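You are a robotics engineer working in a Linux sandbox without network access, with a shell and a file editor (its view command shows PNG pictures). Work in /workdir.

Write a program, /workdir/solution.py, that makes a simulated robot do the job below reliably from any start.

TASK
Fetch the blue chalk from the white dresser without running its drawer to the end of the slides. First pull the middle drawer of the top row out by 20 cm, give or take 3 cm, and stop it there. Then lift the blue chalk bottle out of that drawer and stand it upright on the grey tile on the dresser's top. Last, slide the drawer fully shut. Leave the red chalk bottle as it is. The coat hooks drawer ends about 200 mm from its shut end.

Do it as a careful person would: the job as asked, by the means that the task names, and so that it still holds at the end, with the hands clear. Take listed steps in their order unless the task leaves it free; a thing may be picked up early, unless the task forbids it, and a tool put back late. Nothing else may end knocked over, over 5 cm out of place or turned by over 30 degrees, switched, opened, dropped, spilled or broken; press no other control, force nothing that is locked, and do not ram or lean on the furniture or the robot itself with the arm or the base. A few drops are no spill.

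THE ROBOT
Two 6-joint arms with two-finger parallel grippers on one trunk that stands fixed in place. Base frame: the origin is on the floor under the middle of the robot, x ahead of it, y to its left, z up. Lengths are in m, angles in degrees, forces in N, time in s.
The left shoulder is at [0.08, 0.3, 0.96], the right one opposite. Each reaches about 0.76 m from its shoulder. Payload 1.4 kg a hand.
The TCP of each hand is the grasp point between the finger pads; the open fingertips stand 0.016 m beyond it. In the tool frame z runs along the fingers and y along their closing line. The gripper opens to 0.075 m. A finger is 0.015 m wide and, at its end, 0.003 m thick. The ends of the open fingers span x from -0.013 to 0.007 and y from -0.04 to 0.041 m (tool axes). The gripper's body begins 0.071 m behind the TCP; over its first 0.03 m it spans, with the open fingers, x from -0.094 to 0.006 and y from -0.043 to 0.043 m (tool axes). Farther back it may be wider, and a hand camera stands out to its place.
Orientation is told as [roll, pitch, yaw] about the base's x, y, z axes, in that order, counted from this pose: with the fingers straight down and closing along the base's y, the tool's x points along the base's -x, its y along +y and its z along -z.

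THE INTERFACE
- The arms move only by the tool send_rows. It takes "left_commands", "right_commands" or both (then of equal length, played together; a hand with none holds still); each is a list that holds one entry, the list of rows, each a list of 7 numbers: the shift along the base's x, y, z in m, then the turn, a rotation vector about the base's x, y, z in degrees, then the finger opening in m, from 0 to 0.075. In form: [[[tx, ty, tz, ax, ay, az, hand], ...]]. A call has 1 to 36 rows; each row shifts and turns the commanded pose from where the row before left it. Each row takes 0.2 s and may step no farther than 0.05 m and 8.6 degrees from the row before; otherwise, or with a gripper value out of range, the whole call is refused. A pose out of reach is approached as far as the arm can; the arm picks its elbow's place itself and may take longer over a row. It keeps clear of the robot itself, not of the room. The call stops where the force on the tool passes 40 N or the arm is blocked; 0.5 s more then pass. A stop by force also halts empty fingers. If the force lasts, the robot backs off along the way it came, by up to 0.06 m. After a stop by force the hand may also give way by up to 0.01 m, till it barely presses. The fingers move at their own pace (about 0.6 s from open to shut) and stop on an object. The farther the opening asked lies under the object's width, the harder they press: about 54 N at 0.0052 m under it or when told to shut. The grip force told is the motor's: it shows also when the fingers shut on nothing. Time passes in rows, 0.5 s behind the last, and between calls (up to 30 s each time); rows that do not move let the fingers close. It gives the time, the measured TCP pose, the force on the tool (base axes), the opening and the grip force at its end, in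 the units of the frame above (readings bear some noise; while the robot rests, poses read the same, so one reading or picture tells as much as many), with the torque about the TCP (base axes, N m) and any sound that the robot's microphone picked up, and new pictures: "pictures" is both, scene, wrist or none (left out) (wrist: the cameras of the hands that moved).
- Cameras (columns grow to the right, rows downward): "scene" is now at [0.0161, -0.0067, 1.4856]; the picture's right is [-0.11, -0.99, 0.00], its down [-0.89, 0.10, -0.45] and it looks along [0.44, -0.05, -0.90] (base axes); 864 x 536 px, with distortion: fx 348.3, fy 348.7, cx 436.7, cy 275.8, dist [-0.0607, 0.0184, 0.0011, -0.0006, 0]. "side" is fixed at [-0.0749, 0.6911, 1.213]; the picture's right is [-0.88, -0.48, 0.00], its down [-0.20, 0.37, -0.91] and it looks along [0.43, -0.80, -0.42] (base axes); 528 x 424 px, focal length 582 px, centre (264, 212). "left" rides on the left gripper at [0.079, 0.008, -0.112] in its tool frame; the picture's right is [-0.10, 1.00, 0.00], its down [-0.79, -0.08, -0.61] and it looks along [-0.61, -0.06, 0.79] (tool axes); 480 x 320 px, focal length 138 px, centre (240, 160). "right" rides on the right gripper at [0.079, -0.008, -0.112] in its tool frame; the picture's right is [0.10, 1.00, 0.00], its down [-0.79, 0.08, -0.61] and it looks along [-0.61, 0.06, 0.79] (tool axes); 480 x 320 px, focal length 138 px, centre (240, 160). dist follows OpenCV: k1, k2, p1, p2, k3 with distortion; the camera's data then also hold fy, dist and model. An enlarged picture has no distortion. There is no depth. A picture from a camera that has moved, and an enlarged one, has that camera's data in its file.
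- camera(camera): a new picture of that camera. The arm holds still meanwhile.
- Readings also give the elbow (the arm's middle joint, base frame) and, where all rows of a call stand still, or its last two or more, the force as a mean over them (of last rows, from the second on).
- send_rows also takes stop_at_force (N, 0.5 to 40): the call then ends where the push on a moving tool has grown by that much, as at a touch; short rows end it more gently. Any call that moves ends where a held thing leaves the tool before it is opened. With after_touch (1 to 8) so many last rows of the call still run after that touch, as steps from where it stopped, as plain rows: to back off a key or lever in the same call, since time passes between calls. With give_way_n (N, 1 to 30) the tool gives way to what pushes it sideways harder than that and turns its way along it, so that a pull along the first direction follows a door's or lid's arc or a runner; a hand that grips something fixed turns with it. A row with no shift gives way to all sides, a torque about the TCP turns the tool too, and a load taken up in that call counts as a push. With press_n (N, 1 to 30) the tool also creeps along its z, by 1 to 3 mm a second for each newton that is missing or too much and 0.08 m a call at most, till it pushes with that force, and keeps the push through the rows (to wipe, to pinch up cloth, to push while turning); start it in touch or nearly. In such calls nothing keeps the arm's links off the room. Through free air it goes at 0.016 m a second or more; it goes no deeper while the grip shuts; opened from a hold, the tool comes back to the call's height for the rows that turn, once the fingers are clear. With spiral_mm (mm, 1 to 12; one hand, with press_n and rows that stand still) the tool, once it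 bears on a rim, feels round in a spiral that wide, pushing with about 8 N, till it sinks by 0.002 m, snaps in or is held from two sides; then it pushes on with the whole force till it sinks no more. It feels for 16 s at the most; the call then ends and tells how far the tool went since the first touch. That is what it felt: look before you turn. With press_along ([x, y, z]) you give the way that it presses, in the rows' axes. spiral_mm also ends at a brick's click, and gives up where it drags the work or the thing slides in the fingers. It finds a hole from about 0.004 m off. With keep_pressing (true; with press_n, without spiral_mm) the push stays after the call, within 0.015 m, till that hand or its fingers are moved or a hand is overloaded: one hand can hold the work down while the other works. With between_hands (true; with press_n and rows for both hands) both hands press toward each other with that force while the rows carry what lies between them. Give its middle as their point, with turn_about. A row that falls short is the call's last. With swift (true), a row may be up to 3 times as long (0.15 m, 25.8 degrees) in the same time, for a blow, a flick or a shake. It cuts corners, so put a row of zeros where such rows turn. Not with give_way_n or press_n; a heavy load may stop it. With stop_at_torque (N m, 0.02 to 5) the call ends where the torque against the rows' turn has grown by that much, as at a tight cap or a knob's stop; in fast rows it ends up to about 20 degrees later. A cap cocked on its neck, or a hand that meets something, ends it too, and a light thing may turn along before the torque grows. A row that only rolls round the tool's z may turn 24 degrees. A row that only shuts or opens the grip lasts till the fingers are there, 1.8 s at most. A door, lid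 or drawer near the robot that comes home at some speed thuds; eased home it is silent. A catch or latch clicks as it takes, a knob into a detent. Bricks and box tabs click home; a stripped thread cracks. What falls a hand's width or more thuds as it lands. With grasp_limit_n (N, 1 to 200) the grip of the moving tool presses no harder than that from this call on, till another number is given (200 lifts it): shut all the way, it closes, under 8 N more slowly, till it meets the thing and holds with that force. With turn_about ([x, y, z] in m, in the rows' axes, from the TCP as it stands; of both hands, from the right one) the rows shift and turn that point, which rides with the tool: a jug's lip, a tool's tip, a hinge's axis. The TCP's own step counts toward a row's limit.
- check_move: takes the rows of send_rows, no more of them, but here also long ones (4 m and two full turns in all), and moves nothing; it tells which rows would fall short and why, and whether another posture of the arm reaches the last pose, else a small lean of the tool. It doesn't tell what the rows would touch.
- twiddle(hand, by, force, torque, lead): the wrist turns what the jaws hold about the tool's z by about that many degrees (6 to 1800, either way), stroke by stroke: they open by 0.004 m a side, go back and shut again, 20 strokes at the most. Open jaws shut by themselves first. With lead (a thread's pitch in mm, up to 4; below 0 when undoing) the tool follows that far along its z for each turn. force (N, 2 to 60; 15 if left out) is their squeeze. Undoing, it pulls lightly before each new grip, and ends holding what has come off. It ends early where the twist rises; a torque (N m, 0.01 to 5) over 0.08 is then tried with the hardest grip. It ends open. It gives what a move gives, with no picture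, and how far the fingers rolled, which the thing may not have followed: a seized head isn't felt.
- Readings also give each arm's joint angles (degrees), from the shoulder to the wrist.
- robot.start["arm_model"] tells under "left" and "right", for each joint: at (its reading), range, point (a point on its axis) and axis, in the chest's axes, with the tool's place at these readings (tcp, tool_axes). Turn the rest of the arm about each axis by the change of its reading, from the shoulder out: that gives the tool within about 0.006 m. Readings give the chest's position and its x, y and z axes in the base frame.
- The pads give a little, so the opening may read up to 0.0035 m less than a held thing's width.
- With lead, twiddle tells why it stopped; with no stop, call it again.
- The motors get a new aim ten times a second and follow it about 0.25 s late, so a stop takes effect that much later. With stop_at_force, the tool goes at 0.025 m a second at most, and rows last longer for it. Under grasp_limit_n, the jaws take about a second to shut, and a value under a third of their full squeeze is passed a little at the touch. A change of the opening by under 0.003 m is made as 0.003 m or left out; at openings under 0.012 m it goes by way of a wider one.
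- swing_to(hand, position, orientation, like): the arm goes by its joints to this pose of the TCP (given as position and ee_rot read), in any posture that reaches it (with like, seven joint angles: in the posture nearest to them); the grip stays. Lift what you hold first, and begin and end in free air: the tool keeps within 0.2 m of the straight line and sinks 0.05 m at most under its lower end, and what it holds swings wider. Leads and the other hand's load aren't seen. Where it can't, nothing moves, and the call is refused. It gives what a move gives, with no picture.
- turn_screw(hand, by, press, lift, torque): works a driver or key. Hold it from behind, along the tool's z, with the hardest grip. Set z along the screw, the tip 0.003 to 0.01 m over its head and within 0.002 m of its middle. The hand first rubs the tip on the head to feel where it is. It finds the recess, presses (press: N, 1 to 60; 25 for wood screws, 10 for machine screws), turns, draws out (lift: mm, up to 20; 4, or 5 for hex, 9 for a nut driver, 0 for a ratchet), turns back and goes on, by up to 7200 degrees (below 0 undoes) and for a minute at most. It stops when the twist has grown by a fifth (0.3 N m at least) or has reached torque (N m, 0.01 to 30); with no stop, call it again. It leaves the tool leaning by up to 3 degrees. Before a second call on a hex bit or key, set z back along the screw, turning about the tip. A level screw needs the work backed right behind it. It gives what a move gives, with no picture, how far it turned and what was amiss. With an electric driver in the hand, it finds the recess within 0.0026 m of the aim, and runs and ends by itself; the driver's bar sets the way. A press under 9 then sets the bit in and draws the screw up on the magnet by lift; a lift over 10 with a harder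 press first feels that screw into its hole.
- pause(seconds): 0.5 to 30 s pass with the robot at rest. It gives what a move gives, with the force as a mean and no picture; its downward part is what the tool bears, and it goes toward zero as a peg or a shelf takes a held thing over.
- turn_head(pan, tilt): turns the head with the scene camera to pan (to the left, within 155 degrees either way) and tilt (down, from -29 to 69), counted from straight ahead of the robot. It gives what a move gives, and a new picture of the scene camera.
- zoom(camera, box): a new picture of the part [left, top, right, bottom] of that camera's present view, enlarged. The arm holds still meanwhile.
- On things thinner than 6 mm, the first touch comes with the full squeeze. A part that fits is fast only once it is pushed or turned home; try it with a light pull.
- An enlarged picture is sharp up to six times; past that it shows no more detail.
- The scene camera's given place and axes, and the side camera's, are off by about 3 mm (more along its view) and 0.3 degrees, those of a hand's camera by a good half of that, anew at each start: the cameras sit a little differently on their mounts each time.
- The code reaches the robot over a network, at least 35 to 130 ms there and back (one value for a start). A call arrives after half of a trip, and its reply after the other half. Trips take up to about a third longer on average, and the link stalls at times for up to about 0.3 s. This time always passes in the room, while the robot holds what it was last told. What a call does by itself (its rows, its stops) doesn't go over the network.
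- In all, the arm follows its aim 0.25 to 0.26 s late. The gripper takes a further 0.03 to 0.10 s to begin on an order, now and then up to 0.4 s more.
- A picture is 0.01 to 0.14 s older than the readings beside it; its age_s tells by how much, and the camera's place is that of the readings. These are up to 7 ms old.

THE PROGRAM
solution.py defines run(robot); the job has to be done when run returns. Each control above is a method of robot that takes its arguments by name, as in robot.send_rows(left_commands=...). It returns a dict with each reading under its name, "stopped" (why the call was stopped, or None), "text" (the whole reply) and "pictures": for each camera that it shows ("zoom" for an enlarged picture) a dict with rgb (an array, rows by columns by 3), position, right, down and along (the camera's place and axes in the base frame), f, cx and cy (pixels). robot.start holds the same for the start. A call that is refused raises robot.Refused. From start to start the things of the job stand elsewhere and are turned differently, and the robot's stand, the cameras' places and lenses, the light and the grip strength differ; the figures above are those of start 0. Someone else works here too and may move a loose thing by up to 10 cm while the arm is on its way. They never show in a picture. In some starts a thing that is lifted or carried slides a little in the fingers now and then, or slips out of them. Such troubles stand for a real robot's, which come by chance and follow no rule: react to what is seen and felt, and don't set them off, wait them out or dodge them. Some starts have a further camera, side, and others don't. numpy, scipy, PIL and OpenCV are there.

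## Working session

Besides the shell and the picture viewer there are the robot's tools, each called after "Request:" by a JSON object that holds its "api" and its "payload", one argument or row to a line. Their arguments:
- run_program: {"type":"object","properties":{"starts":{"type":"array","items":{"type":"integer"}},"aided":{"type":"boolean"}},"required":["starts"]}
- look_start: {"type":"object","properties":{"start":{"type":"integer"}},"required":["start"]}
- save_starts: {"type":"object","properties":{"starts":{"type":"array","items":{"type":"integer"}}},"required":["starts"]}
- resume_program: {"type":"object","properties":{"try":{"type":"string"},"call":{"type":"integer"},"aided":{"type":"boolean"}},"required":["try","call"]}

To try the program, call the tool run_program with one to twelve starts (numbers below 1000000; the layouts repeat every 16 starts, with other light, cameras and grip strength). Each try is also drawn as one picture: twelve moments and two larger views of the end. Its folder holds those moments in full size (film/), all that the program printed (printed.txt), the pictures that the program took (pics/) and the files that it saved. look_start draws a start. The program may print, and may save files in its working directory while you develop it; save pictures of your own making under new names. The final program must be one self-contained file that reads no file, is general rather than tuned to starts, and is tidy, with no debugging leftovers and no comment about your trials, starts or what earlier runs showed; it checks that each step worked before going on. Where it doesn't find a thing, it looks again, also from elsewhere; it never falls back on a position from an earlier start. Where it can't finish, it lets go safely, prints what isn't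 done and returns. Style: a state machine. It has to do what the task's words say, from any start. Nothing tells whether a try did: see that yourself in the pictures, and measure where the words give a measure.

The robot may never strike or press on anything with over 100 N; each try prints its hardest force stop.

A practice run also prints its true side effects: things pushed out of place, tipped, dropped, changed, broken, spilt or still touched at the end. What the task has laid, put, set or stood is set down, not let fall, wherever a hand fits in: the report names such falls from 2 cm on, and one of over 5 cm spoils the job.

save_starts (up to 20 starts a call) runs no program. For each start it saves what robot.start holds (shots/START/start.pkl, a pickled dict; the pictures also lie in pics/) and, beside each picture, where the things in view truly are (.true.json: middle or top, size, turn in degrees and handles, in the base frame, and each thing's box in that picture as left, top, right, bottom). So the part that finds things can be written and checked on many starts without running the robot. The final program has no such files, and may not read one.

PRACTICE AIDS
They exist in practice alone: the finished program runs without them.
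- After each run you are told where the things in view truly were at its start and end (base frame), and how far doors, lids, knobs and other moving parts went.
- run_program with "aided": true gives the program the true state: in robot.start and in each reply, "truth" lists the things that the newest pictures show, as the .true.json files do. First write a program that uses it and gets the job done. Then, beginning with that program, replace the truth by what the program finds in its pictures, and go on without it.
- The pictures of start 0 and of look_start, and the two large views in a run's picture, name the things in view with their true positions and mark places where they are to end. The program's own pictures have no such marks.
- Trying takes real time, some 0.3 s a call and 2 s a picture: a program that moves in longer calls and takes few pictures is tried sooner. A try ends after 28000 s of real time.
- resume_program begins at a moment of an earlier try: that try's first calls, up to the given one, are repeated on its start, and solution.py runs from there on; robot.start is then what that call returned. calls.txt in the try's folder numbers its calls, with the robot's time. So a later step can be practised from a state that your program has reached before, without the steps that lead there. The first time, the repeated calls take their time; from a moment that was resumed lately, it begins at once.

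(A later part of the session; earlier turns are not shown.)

```bash
cd /workdir; wc -l src/*.py; cat src/00_head.py src/10_geom.py src/20_plan.py
```

```text
   72 src/00_head.py
  230 src/10_geom.py
  237 src/20_plan.py
  311 src/30_see.py
  181 src/40_body.py
  363 src/50_job.py
 1394 total
"""Fetch the blue chalk from the dresser's top middle drawer and stand it on the grey tile."""
from collections import Counter, namedtuple

import cv2
import numpy as np
from scipy import ndimage
from scipy.linalg import block_diag
from scipy.optimize import least_squares
from scipy.spatial.distance import cdist
from scipy.spatial.transform import Rotation, Slerp

UP = np.array([0.0, 0.0, 1.0])

# The robot
TOOL_AT_ZERO = np.diag([-1.0, 1.0, -1.0])
PLATE_BOX = ([-0.10, -0.46, 0.80], [0.162, 0.46, 0.872])
PEDESTAL_RADIUS = 0.06
MAST = np.array([-0.03, 0.0, 0.045])  # x, y and radius of the head's mast
WIDE_OPEN, PALM = 0.075, 0.071
REACH_PER_DEGREE = 0.0012  # spare reach that is worth a degree of spare joint travel
ARM_STRETCH = 0.0004  # metres that the tool yields to a newton, unseen by the readings
MOST_OFF = 0.032  # a thing seen farther than this from its place has been moved
MOST_LAG, MOST_LAG_LOADED = 0.024, 0.055  # a hand farther than this from its aim presses on something

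# The dresser, in its own frame (see Room); boxes are mirrored to the right
HANDLE_Z, ROW_PITCH, COLUMN_PITCH = 0.703, 0.24, 0.436
BAR_HALF, BAR_RADIUS, POST_SIDE, POST_RADIUS = 0.0575, 0.0045, 0.05, 0.004
FRONT, FRONT_INSIDE, FRONT_TOP = 0.034, 0.053, 0.809
FLOOR_Z, RIM_Z, INSIDE_HALF, BOARD = 0.593, 0.717, 0.191, 0.013  # the wooden box behind the front
TOP_EDGE, TOP_BACK, TOP_HALF, TOP_UNDER, TOP_Z, RAIL_UNDER = 0.026, 0.50, 0.665, 0.82, 0.84, 0.80
WALL_SIDE = 0.76
SOFFIT_SIDE, SOFFIT_Z, SOFFIT_SLOPE = -0.26, 1.255, 0.33  # the sloping ceiling over the right part
CARCASS_BOXES = [([TOP_EDGE, -1, TOP_UNDER], [1, TOP_HALF, TOP_Z]),
                 ([FRONT_INSIDE, -1, RAIL_UNDER], [1, TOP_HALF, TOP_Z]),
                 ([FRONT, INSIDE_HALF + BOARD, 0], [1, TOP_HALF, TOP_Z]),
                 ([-BAR_RADIUS, COLUMN_PITCH - BAR_HALF, 0], [1, COLUMN_PITCH + BAR_HALF, HANDLE_Z + BAR_RADIUS])]
DRAWER_BOXES = [([FRONT, -1, 0], [FRONT_INSIDE, COLUMN_PITCH / 2, FRONT_TOP]),
                ([FRONT, -1, 0], [FRONT_INSIDE + BOARD, INSIDE_HALF, RIM_Z]),
                ([FRONT, INSIDE_HALF, 0], [1, INSIDE_HALF + BOARD, RIM_Z]),
                ([FRONT, -1, 0], [1, INSIDE_HALF, FLOOR_Z])]
CLUTTER_HEIGHT = 0.165
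MAP_LOW, MAP_CELL = np.array([TOP_EDGE, -TOP_HALF]), 0.004

# The chalk bottles and the tile
BOTTLE_RADIUS, BOTTLE_BODY, BOTTLE_HEIGHT = 0.0255, 0.118, 0.16
TILE_HALF, TILE_Z = 0.075, 0.849
TILE_SHADE = 0.9  # the tile is darker than this share of the wood's brightness

# Grips on the bottle: the fingers' tilt from its axis and their height over its foot
GRIPS = np.array([(tilt, height) for tilt in range(-10, 91, 5) for height in (0.072, 0.085, 0.099, 0.112)
                  if (BOTTLE_HEIGHT - height) * np.cos(np.radians(tilt)) < PALM - 0.008])
GRIP_COST = np.where(GRIPS[:, 1] > BOTTLE_BODY - 0.01, 0.12, 0.0)
REGRASP_COST = 0.15
AROUND_BOTTLE, AROUND_BAR = 0.069, 0.03  # finger openings
BOTTLE_SQUEEZE = 40
STANDOFF, HOVER = 0.06, 0.04

# The drawer's travel
OPEN_LEAST, OPEN_AMPLE, OPEN_WISHED, OPEN_MOST = 0.177, 0.203, 0.213, 0.223
HALF_SHUT, SHUT_WITHIN = 0.13, 0.002
MOST_PUSH = 38.0
MOST_VISITS = 12

# Sight
OUTLINE_WORTH = 20  # an outline tells as much as so many points measured apart
HAND_DOUBT = [0.008] * 3 + [0.06] * 3  # how far a hand may be shifted, and turned about its wrist

# Paths
ARC = 0.22  # metres of path that a radian of turn counts for
ROOM_WANTED, TAUTNESS = 0.06, 2.0


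# --------------------------------------------------------------------------- geometry

def unit(v):
    v = np.asarray(v, float)
    return v / np.linalg.norm(v, axis=-1, keepdims=True)


def dot(a, b):
    return np.sum(a * b, axis=-1)


def level(azimuth):
    """The horizontal unit vectors at these azimuths (degrees)."""
    a = np.radians(azimuth)
    return np.stack([np.cos(a), np.sin(a), np.zeros_like(a)], axis=-1)


def bearing(v):
    return np.degrees(np.arctan2(v[..., 1], v[..., 0]))


def grid(*values):
    """Every combination of the values, as one flat array for each."""
    return [g.ravel() for g in np.meshgrid(*[np.asarray(v, float) for v in values], indexing="ij")]


def leaning(azimuth, tilt):
    """Unit vectors that lean from straight down toward an azimuth."""
    t = np.radians(np.asarray(tilt, float))[..., None]
    return level(azimuth) * np.sin(t) - UP * np.cos(t)


def level_jaws(azimuth, tilt):
    """Tool axes for leaning fingers that close along a horizontal line, the camera below them."""
    z = leaning(azimuth, tilt)
    y = np.broadcast_to(level(np.asarray(azimuth) + 90.0), z.shape)
    return np.stack([np.cross(y, z), y, z], axis=-1)


def bar_jaws(azimuth, tilt, side):
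    """Tool axes for leaning fingers that close across a horizontal bar, the camera to one side."""
    z = leaning(azimuth, tilt)
    x = np.broadcast_to(side * level(azimuth + 90.0), z.shape)
    return np.stack([x, np.cross(z, x), z], axis=-1)


def turn_between(a, b):
    """The rotation vector (radians, base axes) that takes the axes a to the axes b."""
    return Rotation.from_matrix(b @ np.swapaxes(a, -1, -2)).as_rotvec()


def least_turn(a, b):
    """The smallest rotation vector that takes the direction a to the direction b."""
    normal = np.cross(a, b)
    return normal / max(np.linalg.norm(normal), 1e-9) * np.arctan2(np.linalg.norm(normal), a @ b)


def turned(axes, rotvec):
    rotvec = np.asarray(rotvec, float)
    return Rotation.from_rotvec(rotvec.reshape(-1, 3)).as_matrix().reshape(rotvec.shape + (3,)) @ axes


def box_distance(x, y, z, low, high):
    a, b, c = (np.maximum(lo - v, v - hi) for v, lo, hi in zip((x, y, z), low, high))
    outside = np.sqrt(np.maximum(a, 0) ** 2 + np.maximum(b, 0) ** 2 + np.maximum(c, 0) ** 2)
    return outside + np.minimum(np.maximum(np.maximum(a, b), c), 0)


def cylinder(a, b, radius):
    """Points on both rims of a cylinder."""
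    across = np.linalg.svd(np.subtract([b], [a]))[2][1:]
    ring = radius * level(np.arange(0, 360, 12.0))[:, :2] @ across
    return np.vstack([a + ring, b + ring])


def hand_spheres(opening):
    """Spheres (x, y, z, radius in the tool frame) that cover the gripper and its camera."""
    half, balls = opening / 2, []
    for s in (-1, 1):
        balls += [(-0.003, s * (half - 0.004), 0.008, 0.009), (-0.004, s * (half + 0.001), -0.022, 0.011)]
        balls += [(x, s * (half + 0.009), -0.044, 0.011) for x in (-0.004, -0.04)]
        balls += [(x, s * (half + 0.016), -0.062, 0.011) for x in np.linspace(-0.003, -0.085, 6)]
        balls += [(x, s * 0.032, -0.088, 0.013) for x in np.linspace(-0.005, -0.083, 4)]
    balls += [(x, 0, -0.086, 0.015) for x in (-0.008, -0.080)]
    balls += [(-0.044, 0, z, 0.032) for z in (-0.115, -0.140, -0.165)]
    balls += [(-0.082, 0, -0.105, 0.018), (0.087, 0, -0.122, 0.02)]
    balls += [(x, 0, -0.12, 0.008) for x in np.linspace(0, 0.06, 5)]
    return np.array(balls)


class Arm:
    """Closed-form kinematics of one arm: a turning base, three parallel joints and a two-joint wrist."""

    def __init__(self, model, chest):
        real = [i for i, axis in enumerate(model["axis"]) if np.linalg.norm(axis) > 0.5]
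        point = np.array(model["point"])[real] + chest
        axis = unit(np.array(model["axis"])[real])
        reading, self.limits = np.array(model["at"])[real], np.array(model["range"])[real]
        tool = np.array(model["tool_axes"]).T
        wrist = point[5] + axis[5] * dot(point[4] - point[5], axis[5])
        self.wrist_in_tool = (wrist - np.array(model["tcp"]) - chest) @ tool
        outward = np.cross(axis[1], UP)
        self.base = np.array([point[0][0], point[0][1], point[1][2]])
        self.shoulder_out = dot(point[1] - self.base, outward)
        links = np.diff([point[1], point[2], point[3], wrist], axis=0)
        self.lengths = np.linalg.norm(links, axis=1)
        slope = np.degrees(np.arctan2(links @ outward, links[:, 2]))
        self.zeros = (reading[1:4] - np.diff(slope, prepend=0) + 180) % 360 - 180

    def solve(self, p, axes):
        """For tool poses: the degrees left to the nearest joint limit or to full stretch, and spheres over the links."""
        upper, fore, last = self.lengths
        x, z = axes[..., 0], axes[..., 2]
        wrist = p + axes @ self.wrist_in_tool
        out = unit((wrist - self.base) * [1, 1, 0])
        across = np.cross(UP, out)
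        aside = dot(z, across)
        link = unit(z - across * aside[..., None])
        motor = np.cross(link, across)
        knuckle = wrist - last * link
        shoulder = self.base + self.shoulder_out * out
        r, h = dot(knuckle - shoulder, out), (knuckle - shoulder)[..., 2]
        cos_bend = (r * r + h * h - upper ** 2 - fore ** 2) / (2 * upper * fore)
        bend = np.arccos(np.clip(cos_bend, -1, 1))
        lift = np.arctan2(r, h) - np.arctan2(fore * np.sin(bend), upper + fore * np.cos(bend))
        pitch = np.pi - np.arctan2(dot(link, out), -link[..., 2]) - lift - bend
        roll = np.arccos(np.clip(-dot(x, motor), -1, 1))
        joints = np.degrees(np.stack([lift, bend, pitch, np.arccos(np.clip(aside, -1, 1)), roll], axis=-1))
        joints[..., :3] += self.zeros
        slack = np.minimum(joints - self.limits[1:, 0], self.limits[1:, 1] - joints).min(axis=-1)
        slack = np.minimum(slack, (upper + fore - np.hypot(r, h)) / REACH_PER_DEGREE - 2)
        elbow = shoulder + upper * (out * np.sin(lift)[..., None] + UP * np.cos(lift)[..., None])
        centres = [wrist + 0.035 * motor, wrist + 0.065 * motor, (wrist + knuckle) / 2]
        centres += [knuckle + (elbow - knuckle) * s for s in (0, 0.2, 0.4, 0.6, 0.8, 1)]
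        radii = [0.036, 0.036, 0.036, 0.042, 0.036, 0.036, 0.040, 0.048, 0.055]
        return slack, np.stack(centres, axis=-2), np.array(radii)


class Bottle:
    """A chalk bottle, by the middle of its foot and the direction of its nozzle."""

    def __init__(self, foot, axis):
        self.foot, self.axis = foot, axis

    def at(self, height):
        return self.foot + np.multiply.outer(height, self.axis)

    def upright(self):
        return self.axis[2] > 0.9

    def frame(self):
        return turned(np.eye(3), least_turn(UP, self.axis))

    def body(self):
        return cylinder(self.foot, self.at(BOTTLE_BODY), BOTTLE_RADIUS)

    def spheres(self):
        rim = self.at(0.01) + 0.017 * level(np.arange(0, 360, 60.0)) @ self.frame().T
        stack = self.at(np.array([0.035, 0.065, 0.095, 0.128, 0.152]))
        return np.c_[np.vstack([rim, stack]), [0.01] * 6 + [BOTTLE_RADIUS + 0.002] * 3 + [0.014, 0.009]]

    def in_tool(self, p, axes):
        return Bottle((self.foot - p) @ axes, self.axis @ axes)

    def in_base(self, p, axes):
        return Bottle(p + axes @ self.foot, axes @ self.axis)


class Tile:
    """The grey tile, by the middle of its upper face and its turn."""

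    def __init__(self, middle, yaw):
        self.middle, self.sides = middle, level([yaw, yaw + 90.0])

    def margin(self, points):
        """How far points lie inside the tile's edge, seen from above."""
        return TILE_HALF - np.abs((points - self.middle) @ self.sides.T).max(axis=-1)


class Room:
    """What is known of the dresser and of the things on it.

    The dresser's frame has its origin on the floor under the shut middle handle; its axes point
    into the dresser, to the left and up.
    """

    def __init__(self, origin, yaw):
        self.origin, self.yaw = np.asarray(origin, float), yaw
        self.inward, self.left = level(yaw), level(yaw + 90.0)
        self.axes = np.stack([self.inward, self.left, UP], axis=-1)
        self.opening = 0.0
        self.clutter = self.free = self.tile = None

    def local(self, points):
        return (points - self.origin) @ self.axes

    def world(self, points):
        return self.origin + np.asarray(points, float) @ self.axes.T

    def handle(self, opening):
        return self.world([-opening, 0, HANDLE_Z])

    def bar(self, opening=None):
        """Points along the middle handle's bar."""
        middle = self.handle(self.opening if opening is None else opening)
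        return middle + np.outer(np.linspace(-BAR_HALF, BAR_HALF, 9), self.left)

    def distance(self, points):
        """How far points are from the furniture, the walls and the clutter on the top."""
        depth, side, z = np.ascontiguousarray(np.moveaxis(self.local(points), -1, 0), np.float32)
        half, slid = np.abs(side), depth + np.float32(self.opening)
        parts = [box_distance(depth, half, z, *box) for box in CARCASS_BOXES]
        parts += [box_distance(slid, half, z, *box) for box in DRAWER_BOXES]
        under = (SOFFIT_Z - SOFFIT_SLOPE * depth - z) / np.hypot(1, SOFFIT_SLOPE)
        parts += [TOP_BACK - depth, WALL_SIDE - half, np.maximum(under, side - SOFFIT_SIDE)]
        if self.free is not None:
            parts.append(np.hypot(self.room_on_top(points), np.maximum(np.abs(z - TOP_Z) - CLUTTER_HEIGHT, 0)))
        return np.min(parts, axis=0).astype(float)

    def note_clutter(self, standing, shown):
        """Take over a map of what stands on the top; parts that were never seen count as taken."""
        self.clutter = np.where(shown, standing, True if self.clutter is None else self.clutter)
        self.free = MAP_CELL * ndimage.distance_transform_edt(~self.clutter)

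    def room_on_top(self, points):
        """The horizontal distance from points to the clutter on the top."""
        cell = (self.local(points)[..., :2] - MAP_LOW) / MAP_CELL
        inside = np.clip(cell, 0, np.array(self.free.shape) - 1)
        on_map = ndimage.map_coordinates(self.free, np.moveaxis(inside, -1, 0), order=1)
        return np.hypot(on_map, np.hypot(*np.moveaxis(cell - inside, -1, 0)) * MAP_CELL)


# --------------------------------------------------------------------------- planning

Hold = namedtuple("Hold", "hand p axes way opening")  # a tool pose at a thing, the way back out and the jaws' gap
Path = namedtuple("Path", "p axes gap")  # tool poses, and the room that each has


def alike(a, b):
    return a.hand is b.hand and np.linalg.norm(a.p - b.p) < 0.03 and np.linalg.norm(turn_between(a.axes, b.axes)) < 0.3


def path_run(p, axes):
    """The length along a path at each of its poses, turns included."""
    turns = np.linalg.norm(turn_between(axes[:-1], axes[1:]), axis=1)
    return np.r_[0, np.cumsum(np.maximum(np.linalg.norm(np.diff(p, axis=0), axis=1), ARC * turns) + 1e-9)]


def resample(p, axes, shares):
    """The poses at these shares of a path's length."""
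    run = path_run(p, axes)
    at = np.clip(shares, 0, 1) * run[-1]
    return (np.stack([np.interp(at, run, column) for column in p.T], axis=1),
            Slerp(run, Rotation.from_matrix(axes))(at).as_matrix())


def through(poses, spacing, most=1000):
    """Evenly spaced poses on the straight lines through the given ones."""
    p, axes = (np.array(part) for part in zip(*poses))
    return resample(p, axes, np.linspace(0, 1, int(np.clip(path_run(p, axes)[-1] / spacing, 4, most))))


def risk(slack, gap):
    """A cost for having little joint travel (degrees) or room (m) to spare; infinite with none."""
    return np.where((slack > 0) & (gap > 0), np.exp(-np.abs(gap) / 0.009) + 0.2 * np.exp(-np.abs(slack) / 6), np.inf)


class Checker:
    """Tells how much room one arm has, with what it carries, and finds paths for it."""

    def __init__(self, arm, room, opening, others=(), load=None):
        self.arm, self.room, self.others = arm, room, others
        self.balls = hand_spheres(opening) if load is None else np.vstack([hand_spheres(opening), load])

    def spheres(self, p, axes):
        slack, centres, radii = self.arm.solve(p, axes)
        carried = p[..., None, :] + self.balls[:, :3] @ np.swapaxes(axes, -1, -2)
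        return slack, np.concatenate([centres, carried], axis=-2), np.r_[radii, self.balls[:, 3]]

    def gaps(self, p, axes):
        """The joints' slack and each sphere's distance from whatever is nearest."""
        slack, centres, radii = self.spheres(p, axes)
        x, y, z = np.moveaxis(centres, -1, 0)
        gap = np.minimum(self.room.distance(centres), box_distance(x, y, z, *PLATE_BOX))
        gap = np.minimum(gap, np.hypot(x - MAST[0], y - MAST[1]) - MAST[2])
        carried = np.s_[..., -len(self.balls):]
        from_base = np.hypot(x[carried] - self.arm.base[0], y[carried] - self.arm.base[1])
        gap[carried] = np.minimum(gap[carried], from_base - PEDESTAL_RADIUS)
        if len(self.others):
            apart = cdist(centres.reshape(-1, 3), self.others[:, :3]) - self.others[:, 3]
            gap = np.minimum(gap, apart.min(axis=1).reshape(gap.shape))
        return slack, gap - radii

    def margins(self, p, axes):
        slack, gaps = self.gaps(p, axes)
        return slack, gaps.min(axis=-1)

    def holds(self, p, axes, axis):
        """For tool poses at a bottle with this axis: the cost of each, and its best way in and out."""
        cost, way = np.full(len(p), np.inf), np.zeros_like(p)
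        kept = np.flatnonzero(self.arm.solve(p, axes)[0] > 0)
        at_bottle = risk(*self.margins(p[kept], axes[kept]))
        kept, at_bottle = kept[at_bottle < np.inf], at_bottle[at_bottle < np.inf]
        p, axes = p[kept], axes[kept]
        for slant in np.radians([0, 30, 60, 85]):
            out = axis * np.cos(slant) + np.cross(axis, axes[..., 1]) * np.sin(slant)
            on_way = [risk(*self.margins(p + out * STANDOFF * share, axes)) for share in (0.5, 1)]
            total = np.maximum(at_bottle, np.max(on_way, axis=0)) + 0.2 * on_way[1] + 0.05 * (1 + dot(out, axes[..., 2]))
            better = total < cost[kept]
            cost[kept[better]], way[kept[better]] = total[better], out[better]
        return cost, way

    def straight(self, *poses):
        p, axes = through(poses, 0.004)
        return Path(p, axes, self.margins(p, axes)[1])

    def over(self, hold):
        """The pose just above a hold; drawn back as far as the arm's reach asks for."""
        back = np.outer(np.arange(0, 0.061, 0.005), unit((self.arm.base - hold.p) * [1, 1, 0]))
        above = hold.p + HOVER * UP + back
        slack = self.arm.solve(above, np.repeat([hold.axes], len(back), axis=0))[0]
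        return above[np.argmax(np.minimum(slack, 8))], hold.axes

    def way_up(self, p, axes):
        """Poses that lead from this one, between the drawer's front and the top, to over the top."""
        rise = TILE_Z + HOVER - ((p + self.balls[:, :3] @ axes.T)[:, 2] - self.balls[:, 3]).min()
        if rise <= 0:
            return [(p, axes)]
        shift, swing = grid(np.arange(-0.09, 0.051, 0.01), [0, -15, 15, -30, 30])
        foot, turns = p + np.outer(shift, self.room.inward), turned(axes, np.outer(np.radians(swing), UP))
        shaft = foot[:, None] + np.outer(np.linspace(min(rise, 0.015), rise, 14), UP)
        slack, gap = self.margins(shaft, np.repeat(turns[:, None], 14, axis=1))
        rating = np.minimum(gap, 0.03).min(axis=1) + 0.0003 * np.minimum(slack, 10).min(axis=1)
        best = np.argmax(rating - 0.05 * np.abs(shift) - 0.0001 * np.abs(swing))
        return [(p, axes), (shaft[best, 0], turns[best]), (shaft[best, -1], turns[best])]

    def route(self, start, goal):
        """A clear path from one pose to another, or None.

        Rough paths are relaxed in turn till one keeps nearly as much room as its ends allow;
        else the roomiest is taken.
        """
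        up, down = self.way_up(*start), self.way_up(*goal)[::-1]
        middle = (up[-1][0] + down[0][0]) / 2 - self.arm.base
        azimuth = bearing(middle)
        tilt = np.mean([np.degrees(np.arccos(-axes[2, 2])) for _, axes in (start, goal)])
        ahead = level_jaws(azimuth, tilt)
        near = self.arm.base + level(azimuth) * (0.28 + 0.2 * np.sin(np.radians(tilt)))
        guesses = [up + [(self.arm.base + middle, ahead)] + down, up + [(near + 0.08 * UP, ahead)] + down]
        if np.linalg.norm(turn_between(start[1], goal[1])) < 2:
            guesses.insert(0, up + down)
            guesses.insert(0 if np.linalg.norm(goal[0] - start[0]) < 0.15 else 3, [start, goal])

        ends = np.array([start[0], goal[0]])
        end_slack, end_gap = self.margins(ends, np.array([start[1], goal[1]]))
        best, best_rating = None, 0.0
        for guess in guesses:
            p, axes = through(zip(*self.relax(*through(guess, 0.016, 60))), 0.004)
            slack, gap = self.margins(p, axes)
            fair_gap = np.minimum((end_gap - 0.003 + 0.15 * cdist(p, ends)).min(axis=1), 0.02)
            rating = min(1 + (gap - fair_gap).min() / 0.016, 1 + (slack.min() - min(end_slack.min() - 2, 4)) / 4)
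            if rating > best_rating:
                best, best_rating = Path(p, axes, gap), rating
            if rating >= 0.9:
                break
        return best

    def relax(self, p, axes):
        """Pull a chain of poses taut while pushing it off obstacles and joint limits."""
        def poses(x):
            return x[..., :3], turned(axes, (x[..., 3:] - heading) / ARC * UP)

        def strain(x):
            slack, gaps = self.gaps(*poses(x))
            near = np.maximum(ROOM_WANTED - gaps, 0)
            return np.concatenate([0.004 * np.maximum(20 - slack, 0)[..., None], 400 * near ** 3], axis=-1)

        def cost(x):
            return np.sum(strain(x) ** 2) + TAUTNESS * np.sum(np.diff(x, axis=0) ** 2)

        n = len(p)
        heading = ARC * np.r_[0, np.cumsum(turn_between(axes[:-1], axes[1:])[:, 2])][:, None]
        x = np.c_[p, heading]
        chain = np.diff(np.eye(n), axis=0)
        chain = TAUTNESS * np.kron(chain.T @ chain, np.eye(4))
        damping, now = 1.0, cost(x)
        for _ in range(40):
            probes = strain(x + 1e-3 * np.vstack([np.zeros(4), np.eye(4)])[:, None])
            slope = np.moveaxis((probes[1:] - probes[0]) / 1e-3, 0, -1)
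            hessian = chain + block_diag(*(np.swapaxes(slope, 1, 2) @ slope))
            gradient = chain @ x.ravel() + np.einsum("nsk,ns->nk", slope, probes[0]).ravel()
            step = np.linalg.solve(hessian[4:-4, 4:-4] + damping * np.eye(4 * n - 8), -gradient[4:-4])
            trial = x + np.pad(step.reshape(-1, 4), ((1, 1), (0, 0))) / max(1, np.abs(step).max() / 0.02)
            then = cost(trial)
            if then < now:
                x, now, damping = trial, then, damping / 3
            else:
                damping *= 5
            if np.abs(step).max() < 3e-4:
                break
        return poses(x)


class Planner:
    """Chooses how to take the bottle and where to stand it.

    A grip that fits into the drawer may be too steep to reach the tile. Then the bottle is first
    stood where there is more room, in the drawer or on the top, and taken again with a flatter grip.
    """

    def __init__(self, hands, room):
        self.checkers = {hand: Checker(hand.arm, room, AROUND_BOTTLE) for hand in hands}
        tile = room.tile
        on_tile = np.vstack([tile.middle + np.clip((hand.arm.base - tile.middle) @ tile.sides.T, -offset, offset) @ tile.sides
                             for hand in hands for offset in np.arange(0, TILE_HALF - BOTTLE_RADIUS, 0.007)])
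        depth, side = grid(TOP_EDGE + np.array([0.05, 0.075]), np.arange(-0.45, 0.46, 0.05))
        on_top = room.world(np.c_[depth, side, TOP_Z + 0 * side])
        clear = np.minimum(np.minimum(depth - TOP_EDGE, -tile.margin(on_top)), room.room_on_top(on_top) - 0.02)
        on_top, clear = on_top[clear > 0.04], clear[clear > 0.04]
        depth, side = grid(FRONT_INSIDE - room.opening + np.array([0.1, 0.125]), [-0.03, 0.03])
        self.spots = np.vstack([on_tile, on_top, room.world(np.c_[depth, side, FLOOR_Z + 0 * side])])
        own_cost = np.exp((BOTTLE_RADIUS - np.r_[tile.margin(on_tile), clear, TILE_HALF + 0 * side]) / 0.012)

        swings = [np.arange(-120, 121, 15) if spot[2] < TOP_Z else [0, -20, 20, -40, 40] for spot in self.spots]
        self.spot_of = np.repeat(np.arange(len(swings)), [len(s) for s in swings])
        self.swing = np.concatenate(swings)
        self.stand_cost = {hand: np.full((len(GRIPS), len(self.spots)), np.inf) for hand in hands}
        for hand, table in self.stand_cost.items():
            for row, (tilt, height) in zip(table, GRIPS):
                held = Bottle(np.zeros(3), UP).in_tool(height * UP, level_jaws(0.0, tilt))
                np.minimum.at(row, self.spot_of, self.stands(hand, held)[0])

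        every = np.vstack(list(self.stand_cost.values()))
        taking = every + np.tile(GRIP_COST, len(hands))[:, None] + REGRASP_COST
        final = np.arange(len(self.spots)) < len(on_tile)
        self.spot_cost = np.where(final, own_cost, np.inf)
        for _ in range(2):
            onward = (every + self.spot_cost).min(axis=1)
            self.spot_cost = own_cost + np.where(final, 0, (taking + onward[:, None]).min(axis=0))

    def stands(self, hand, held):
        """Costs, poses and ways out for standing a held bottle upright, for each spot and swing."""
        checker, spots = self.checkers[hand], self.spots[self.spot_of]
        tilt = np.degrees(np.arctan2(-held.axis[0], -held.axis[2]))
        axes = level_jaws(bearing(spots - checker.arm.base) + self.swing, tilt)
        p = spots - axes @ held.foot
        cost, way = checker.holds(p, axes, UP)
        return cost + 0.0004 * np.abs(self.swing), p, axes, way

    def places(self, hand, held):
        """Holds that stand the held bottle upright: the best first, those that lead nowhere last."""
        cost, p, axes, way = self.stands(hand, held)
        cost += np.minimum(self.spot_cost[self.spot_of], 10)
        return [Hold(hand, p[i], axes[i], way[i], AROUND_BOTTLE) for i in np.argsort(cost) if cost[i] < np.inf]

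    def grasps(self, bottle):
        """Holds on the bottle that lead on to the tile, the best first."""
        grip, azimuth = grid(range(len(GRIPS)), np.arange(0, 360, 7.5))
        grip = grip.astype(int)
        p, axes = bottle.at(GRIPS[grip, 1]), bottle.frame() @ level_jaws(azimuth, GRIPS[grip, 0])
        found = []
        for hand, checker in self.checkers.items():
            cost, way = checker.holds(p, axes, bottle.axis)
            cost += (GRIP_COST + (self.stand_cost[hand] + self.spot_cost).min(axis=1))[grip]
            cost += 0.03 * np.abs(axes[..., 1] @ unit(bottle.foot - checker.arm.base))
            found += [(cost[i], Hold(hand, p[i], axes[i], way[i], AROUND_BOTTLE)) for i in np.flatnonzero(cost < np.inf)]
        return [hold for _, hold in sorted(found, key=lambda entry: entry[0])]
```

```bash
cd /workdir; cat src/30_see.py
```

```text
# --------------------------------------------------------------------------- sight

class Lens:
    """The way from the room to a picture's pixels and back."""

    def __init__(self, picture):
        self.position = np.array(picture["position"], float)
        self.axes = np.array([picture["right"], picture["down"], picture["along"]], float)
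        self.focal = np.array([picture["f"], picture.get("fy", picture["f"])], float)
        self.centre = np.array([picture["cx"], picture["cy"]], float)
        self.distortion = np.array(picture.get("dist", np.zeros(5)), float)
        self.size = np.array(np.shape(picture["rgb"])[1::-1])

    def pixels(self, points):
        q = (points - self.position) @ self.axes.T
        x, y = np.moveaxis(np.clip(q[..., :2] / np.maximum(q[..., 2:], 1e-3), -3, 3), -1, 0)
        k1, k2, p1, p2, k3 = self.distortion
        r2 = x * x + y * y
        scale = 1 + np.polyval([k3, k2, k1, 0], np.minimum(r2, 2.5)) + 2 * (p1 * y + p2 * x)
        return np.stack([x * scale + p2 * r2, y * scale + p1 * r2], axis=-1) * self.focal + self.centre

    def rays(self, pixels):
        flat = (np.asarray(pixels, float) - self.centre) / self.focal
        flat = cv2.undistortPoints(flat.reshape(-1, 1, 2), np.eye(3), self.distortion).reshape(-1, 2)
        return unit(np.c_[flat, np.ones(len(flat))] @ self.axes)

    def at_height(self, rays, z):
        return self.position + rays * (z - self.position[2]) / np.minimum(rays[..., 2:], -1e-3)

    def shows(self, pixels):
        return ((pixels > 1) & (pixels < self.size - 2)).all(axis=-1)

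    def hidden(self, points, balls):
        """Which points lie outside the picture or behind one of the spheres."""
        hidden = ~self.shows(self.pixels(points))
        rays, depth = unit(points - self.position), np.linalg.norm(points - self.position, axis=-1)
        for ball in balls:
            offset = ball[:3] - self.position
            along = rays @ offset
            hidden |= (along > 0) & (along < depth + ball[3]) & (offset @ offset - along ** 2 < ball[3] ** 2)
        return hidden


class View(Lens):
    """A picture, with its colours freed of the camera's cast."""

    def __init__(self, picture):
        super().__init__(picture)
        rgb = cv2.GaussianBlur(np.asarray(picture["rgb"], np.float32), (0, 0), 0.8)
        colour = np.log(rgb + 3)
        colour -= colour[..., 1:2]
        neutral = (np.abs(colour[..., 0] - colour[..., 2]) < 0.2) & (rgb[..., 1] > 50)
        if neutral.mean() > 0.03:
            colour -= np.median(colour[neutral], axis=0)
        self.light = rgb.mean(axis=-1)
        self.warmth = colour[..., 0] - colour[..., 2]
        self.blueness = colour[..., 2]

    def wood(self):
        return (self.warmth > 0.2) & (self.warmth < 0.68)

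    def brass(self):
        """How much each pixel looks like a thin yellow thing on a plain ground, from 0 to 1."""
        ground = cv2.morphologyEx(np.maximum(self.warmth, 0), cv2.MORPH_OPEN, np.ones((13, 13)))
        return np.clip((self.warmth - 2 * ground) / 0.5, 0, 1)

    def chalk_blue(self):
        """The patches of the bottle's deep blue, as rings of pixels."""
        blueness = self.blueness
        labels, count = ndimage.label(ndimage.binary_opening(blueness > np.maximum(-0.4 * self.warmth, 0.13), np.ones((3, 3))))
        index = np.arange(count + 1)
        peak = np.array(ndimage.maximum(ndimage.minimum_filter(blueness, 3), labels, index))
        cores = labels * (blueness > 0.45 * peak[labels])
        blue, cold = (ndimage.sum(image, cores, index) for image in (blueness, -self.warmth))
        return outlines(((index > 0) & (peak > 0.22) & (blue > 0.46 * cold) & (blue < cold))[cores])[:20]

    def sample(self, image, points):
        """The image's values where the points appear; 0 outside the picture."""
        pixel = np.moveaxis(self.pixels(points), -1, 0)[::-1]
        return ndimage.map_coordinates(np.asarray(image, np.float32), pixel, order=1)


def outline_distance(position, rays, solids):
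    """How far (in metres, at the solids) rays from a camera pass outside convex solids."""
    found = []
    for points in solids:
        sight = unit(points - position).mean(axis=0)
        frame = np.vstack([np.linalg.svd([sight])[2][1:], unit(sight)])
        corners, flat = (points - position) @ frame.T, rays @ frame.T
        depth = corners[:, 2].mean()
        corners, flat = (v[:, :2] / np.maximum(v[:, 2:], 1e-3) for v in (corners, flat))
        hull = corners[cv2.convexHull(corners.astype(np.float32), returnPoints=False).ravel()]
        normals = unit((np.roll(hull, -1, axis=0) - hull)[:, ::-1] * [1, -1] + 1e-12)
        found.append(depth * (flat @ normals.T - dot(hull, normals)).max(axis=1))
    return np.min(found, axis=0)


def fit_outline(view, pixels, solids, pivot, doubt):
    """Shift and turn solids about a pivot till their outline runs through the pixels.

    doubt holds the expected size of the shift (m) and of the turn (radians) along each base axis.
    Pixels may lie inside the outline, where something covers a part, but hardly outside it.
    Returns the motion, as a shift and a matrix, and the share of the pixels that lie on the outline.
    """
    rays = view.rays(pixels[::len(pixels) // 150 + 1])
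    doubt = np.asarray(doubt, float)
    grain = max(0.0007, np.linalg.norm(solids[0].mean(axis=0) - view.position) / view.focal[0])

    def motion(x):
        turn = turned(np.eye(3), x[3:] * doubt[3:])
        return pivot + x[:3] * doubt[:3] - turn @ pivot, turn

    def misses(x):
        shift, turn = motion(x)
        return outline_distance(view.position, rays, [shift + solid @ turn.T for solid in solids])

    def residuals(x, reach):
        miss = misses(x)
        soft = np.where(miss > 0, 3 * reach, reach)
        return np.r_[miss / np.hypot(1, miss / soft) / reach * np.sqrt(OUTLINE_WORTH / len(rays)), x]

    x = np.zeros(6)
    for reach in (12 * grain, 4 * grain, 1.5 * grain):
        x = least_squares(residuals, x, args=(reach,), diff_step=1e-3, xtol=1e-3, ftol=1e-4, max_nfev=25).x
    return motion(x), np.mean(np.abs(misses(x)) < 2 * grain)


def outlines(mask):
    """The rings of pixels round a mask's patches, the largest first."""
    found = cv2.findContours(ndimage.binary_dilation(mask).astype(np.uint8), cv2.RETR_EXTERNAL, cv2.CHAIN_APPROX_NONE)[0]
    return [c[:, 0] for c in sorted(found, key=cv2.contourArea, reverse=True) if len(c) >= 16]


def find_dresser(view):
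    """The dresser, from its three rows of three handles under a wooden top; None if not seen."""
    brass, wood = view.brass(), view.wood()
    column, row, along = grid([-1, 0, 1], [0, 1, 2], np.linspace(-POST_SIDE, POST_SIDE, 5))
    bars = np.c_[0 * row, column * COLUMN_PITCH + along, HANDLE_Z - row * ROW_PITCH]
    depth, side = grid(np.linspace(0.05, 0.45, 4), np.linspace(-0.95, 0.95, 20))
    top, wood_expected = np.c_[depth, side, TOP_Z + 0 * side], np.where(np.abs(side) < TOP_HALF, 1, -1)

    def seen(image, local, poses):
        inward, left = level(poses[:, 2:]), level(poses[:, 2:] + 90)
        points = (poses * [1, 1, 0])[:, None] + inward * local[:, :1] + left * local[:, 1:2] + UP * local[:, 2:]
        return view.sample(image, points)

    patches = outlines(brass > 0.4)[:80]
    if not patches:
        return None
    places = view.at_height(view.rays([patch.mean(axis=0) for patch in patches]), HANDLE_Z)
    index, yaw = grid(range(len(places)), np.arange(-100, 101, 2))
    poses = np.c_[places[index.astype(int), :2], yaw]
    rating = seen(cv2.dilate(brass, np.ones((9, 9))), bars, poses).mean(axis=1)
    rating += 2 * (seen(wood, top, poses) * wood_expected).mean(axis=1)
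    pose = poses[np.argmax(rating)]
    for step in (0.003, 0.001):
        poses = pose + step * np.column_stack(grid(*[range(-6, 7)] * 3)) * [1, 1, 150]
        hits = seen(cv2.GaussianBlur(brass, (0, 0), 1.0), bars, poses)
        pose, hits = poses[np.argmax(hits.sum(axis=1))], hits[np.argmax(hits.sum(axis=1))]
    handles = hits.reshape(3, 3, -1).mean(axis=-1) > 0.25
    return Room(pose * [1, 1, 0], pose[2]) if handles.sum() >= 5 and handles[1, 0] else None


def rough_opening(view, room):
    """How far the drawer stands out, by where its handle shows; None if it doesn't."""
    openings = np.arange(-0.012, 0.34, 0.003)
    shape = [(0, y, HANDLE_Z) for y in np.linspace(-POST_SIDE, POST_SIDE, 7)]
    shape += [(x, y, HANDLE_Z) for x in (0.012, 0.024) for y in (-POST_SIDE, POST_SIDE)]
    hits = view.sample(view.brass(), room.world(shape) - room.inward * openings[:, None, None]).mean(axis=1)
    return openings[np.argmax(hits)] if hits.max() > 0.5 else None


def match_handle(view, room, opening, pivot, doubt):
    """The motion that takes the handle to where a close view shows it; None if it isn't seen."""
    middle = room.handle(opening)
    posts = [middle + room.left * side for side in (-POST_SIDE, POST_SIDE)]
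    solids = [cylinder(post, post + room.inward * FRONT, POST_RADIUS) for post in posts]
    solids.append(cylinder(middle - room.left * BAR_HALF, middle + room.left * BAR_HALF, BAR_RADIUS))
    for patch in outlines(view.warmth > 0.5)[:8]:
        if np.percentile(outline_distance(view.position, view.rays(patch), solids), 90) < 0.035:
            motion, share = fit_outline(view, patch, solids, pivot, doubt)
            if share > 0.7 and np.ptp(view.rays(patch) @ room.left) * np.linalg.norm(middle - view.position) > 0.06:
                return motion
    return None


def survey_top(view, room, covers):
    """Map what stands on the top; returns the tile, or None. Spheres in covers may hide parts."""
    shape = np.round((-2 * MAP_LOW * [0, 1] + [TOP_BACK - TOP_EDGE, 0]) / MAP_CELL).astype(int) + 1
    cells = MAP_LOW + MAP_CELL * np.moveaxis(np.indices(shape), 0, -1)
    points = room.world(np.dstack([cells, np.full(shape, TILE_Z)]))
    shown = ~view.hidden(points, covers)
    wood = shown & (view.sample(view.wood(), points) > 0.5)
    light, warmth = view.sample(view.light, points), view.sample(view.warmth, points)
    wood_light = ndimage.gaussian_filter(light * wood, 20) / np.maximum(ndimage.gaussian_filter(1.0 * wood, 20), 1e-6)
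    grey = shown & (np.abs(warmth) < 0.2) & (light > 0.3 * wood_light) & (light < TILE_SHADE * wood_light)
    tile = match_tile(grey, shown & ~grey, wood, points, room)

    standing = shown & ~(wood & (warmth > 0.68 * np.median(warmth[wood] if wood.any() else 0)))
    if tile is not None:
        standing &= tile.margin(points) < -0.012
    standing[:5], standing[-8:], standing[:, :5], standing[:, -5:] = False, False, False, False
    standing = ndimage.binary_closing(ndimage.binary_opening(standing, np.ones((3, 3))), np.ones((7, 7)))
    room.note_clutter(ndimage.binary_opening(standing, np.ones((7, 7))), shown)
    return tile


def match_tile(grey, other, wood, points, room):
    """The square of the tile's size that is most grey inside, with most wood around it."""
    reach = int((TILE_HALF + 0.012) * np.sqrt(2) / MAP_CELL) + 1
    offsets = MAP_CELL * np.dstack([*np.indices((2 * reach + 1,) * 2) - reach, np.zeros((2 * reach + 1,) * 2)])

    def total(mask, stencil):
        return cv2.filter2D(np.float32(mask), -1, np.float32(stencil), borderType=cv2.BORDER_CONSTANT)

    best, best_rating = None, 0.3
    for yaw in np.arange(0, 90, 3.0):
        margin = Tile(np.zeros(3), yaw).margin(offsets)
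        inside, around = margin > 0, (margin <= 0) & (margin > -0.012)
        rating = (total(1.0 * grey - 2.0 * other, inside) + total(1.0 * wood - 2.0 * grey, around)) / (margin > -0.012).sum()
        cell = np.unravel_index(np.argmax(rating), rating.shape)
        if rating[cell] > best_rating:
            best, best_rating = Tile(points[cell], room.yaw + yaw), rating[cell]
    return best


def hull_of(patches):
    """Evenly spaced pixels on the convex hull of some patches."""
    corners = cv2.convexHull(np.vstack(patches))[:, 0]
    corners = np.vstack([corners, corners[:1]])
    run = np.r_[0, np.cumsum(np.linalg.norm(np.diff(corners, axis=0), axis=1))]
    return np.column_stack([np.interp(np.linspace(0, run[-1], 120), run, column) for column in corners.T])


def blue_edges(view, bottle, reach):
    """The pixels within reach (m) of a bottle's outline at which the blue falls off most steeply."""
    ring = hull_of([view.pixels(bottle.body()).astype(np.float32)])
    outward = unit(np.gradient(ring, axis=0)[:, ::-1] * [1, -1])
    reach *= view.focal[0] / np.linalg.norm(bottle.at(BOTTLE_BODY / 2) - view.position)
    lines = ring[:, None] + outward[:, None] * np.arange(-reach - 1, reach + 1, 0.5)[:, None]
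    profiles = ndimage.map_coordinates(view.blueness, lines.T[::-1], order=1, mode="nearest").T
    fall = -ndimage.gaussian_filter(profiles, (0.7, 2), order=(0, 1), mode="nearest")
    return lines[np.arange(len(ring)), fall.argmax(axis=1)][fall.max(axis=1) > 0.015]


def match_bottle(view, bottle, pivot, doubt):
    """The motion that takes the bottle to where it shows, near its place; None if it isn't seen there."""
    patches = [patch for patch in view.chalk_blue()
               if np.percentile(outline_distance(view.position, view.rays(patch), [bottle.body()]), 80) < 0.03]
    patches = [patch for patch in patches if cv2.contourArea(patch) > 0.1 * cv2.contourArea(patches[0])]
    if not patches:
        return None
    edges = hull_of(patches)
    for reach in (0.01, 0.006, 0.003, None):
        edges = edges[view.shows(edges)]
        if len(edges) < 30:
            return None
        motion, share = fit_outline(view, edges, [bottle.body()], pivot, doubt)
        if reach:
            edges = blue_edges(view, bottle.in_base(*motion), reach)
    return motion if share > 0.6 else None


def blue_over(view, room, floor):
    """The blue patches that are seen in the drawer or on the top, as floor says."""
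    return [patch for patch in view.chalk_blue() if sees_floor(view, room, floor, view.rays([patch.mean(axis=0)]))[0]]


def sees_floor(view, room, floor, rays):
    """Which rays go into the open drawer or over the top, as floor says."""
    if floor > FLOOR_Z:
        inward, side, _ = room.local(view.at_height(rays, TOP_Z)).T
        return (inward > TOP_EDGE - 0.01) & (np.abs(side) < 1.3 * TOP_HALF)
    inward, side, _ = room.local(view.at_height(rays, FRONT_TOP)).T
    return (inward > FRONT + 0.005 - room.opening) & (inward < TOP_EDGE) & (np.abs(side) < COLUMN_PITCH / 2)


def find_bottle(view, room, floor):
    """The blue bottle, standing or lying on the floor at this height; None if it isn't seen."""
    patches = blue_over(view, room, floor)
    if not patches:
        return None
    places = view.at_height(view.rays([patch.mean(axis=0) for patch in patches]), floor + BOTTLE_RADIUS)
    sights = unit(places - view.position)
    apart = np.linalg.norm(sights - sights[0], axis=1) * np.linalg.norm(places[0] - view.position)
    hull = hull_of([patch for patch, distance in zip(patches, apart) if distance < BOTTLE_BODY])
    rays = view.rays(hull)

    rim = view.at_height(rays, floor + BOTTLE_BODY)
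    away = unit((rim.mean(axis=0) - view.position) * [1, 1, 0])
    far = rim[rim @ away > (rim @ away).max() - 0.01].mean(axis=0)
    guesses = [Bottle(far - 0.85 * BOTTLE_RADIUS * away - BOTTLE_BODY * UP, UP)]
    flat = view.at_height(rays, floor + BOTTLE_RADIUS)
    middle = flat.mean(axis=0)
    length = np.linalg.svd(flat - middle)[2][0]
    guesses += [Bottle(middle + axis * (((flat - middle) @ axis).max() - BOTTLE_BODY - 0.005), axis) for axis in (length, -length)]

    white = (np.abs(view.warmth) < 0.25) & (view.light > 0.5 * np.median(view.light))
    best, best_rating = None, 0.85
    for guess in guesses:
        doubt = [0.03, 0.03, 1e-4, 1e-4, 1e-4, 1e-4 if guess.upright() else 0.4]
        motion, share = fit_outline(view, hull, [guess.body()], guess.at(BOTTLE_BODY), doubt)
        bottle = guess.in_base(*motion)
        nozzle = np.vstack([cylinder(*bottle.at(np.array([0.126, 0.134])), 0.007), cylinder(*bottle.at(np.array([0.14, 0.15])), 0.002)])
        shown = sees_floor(view, room, floor, unit(nozzle - view.position))
        rating = share + 0.6 * np.where(shown, view.sample(white, nozzle), 0.4).mean() + 0.1 * bottle.upright()
        if rating > best_rating:
            best, best_rating = bottle, rating
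    return best
```

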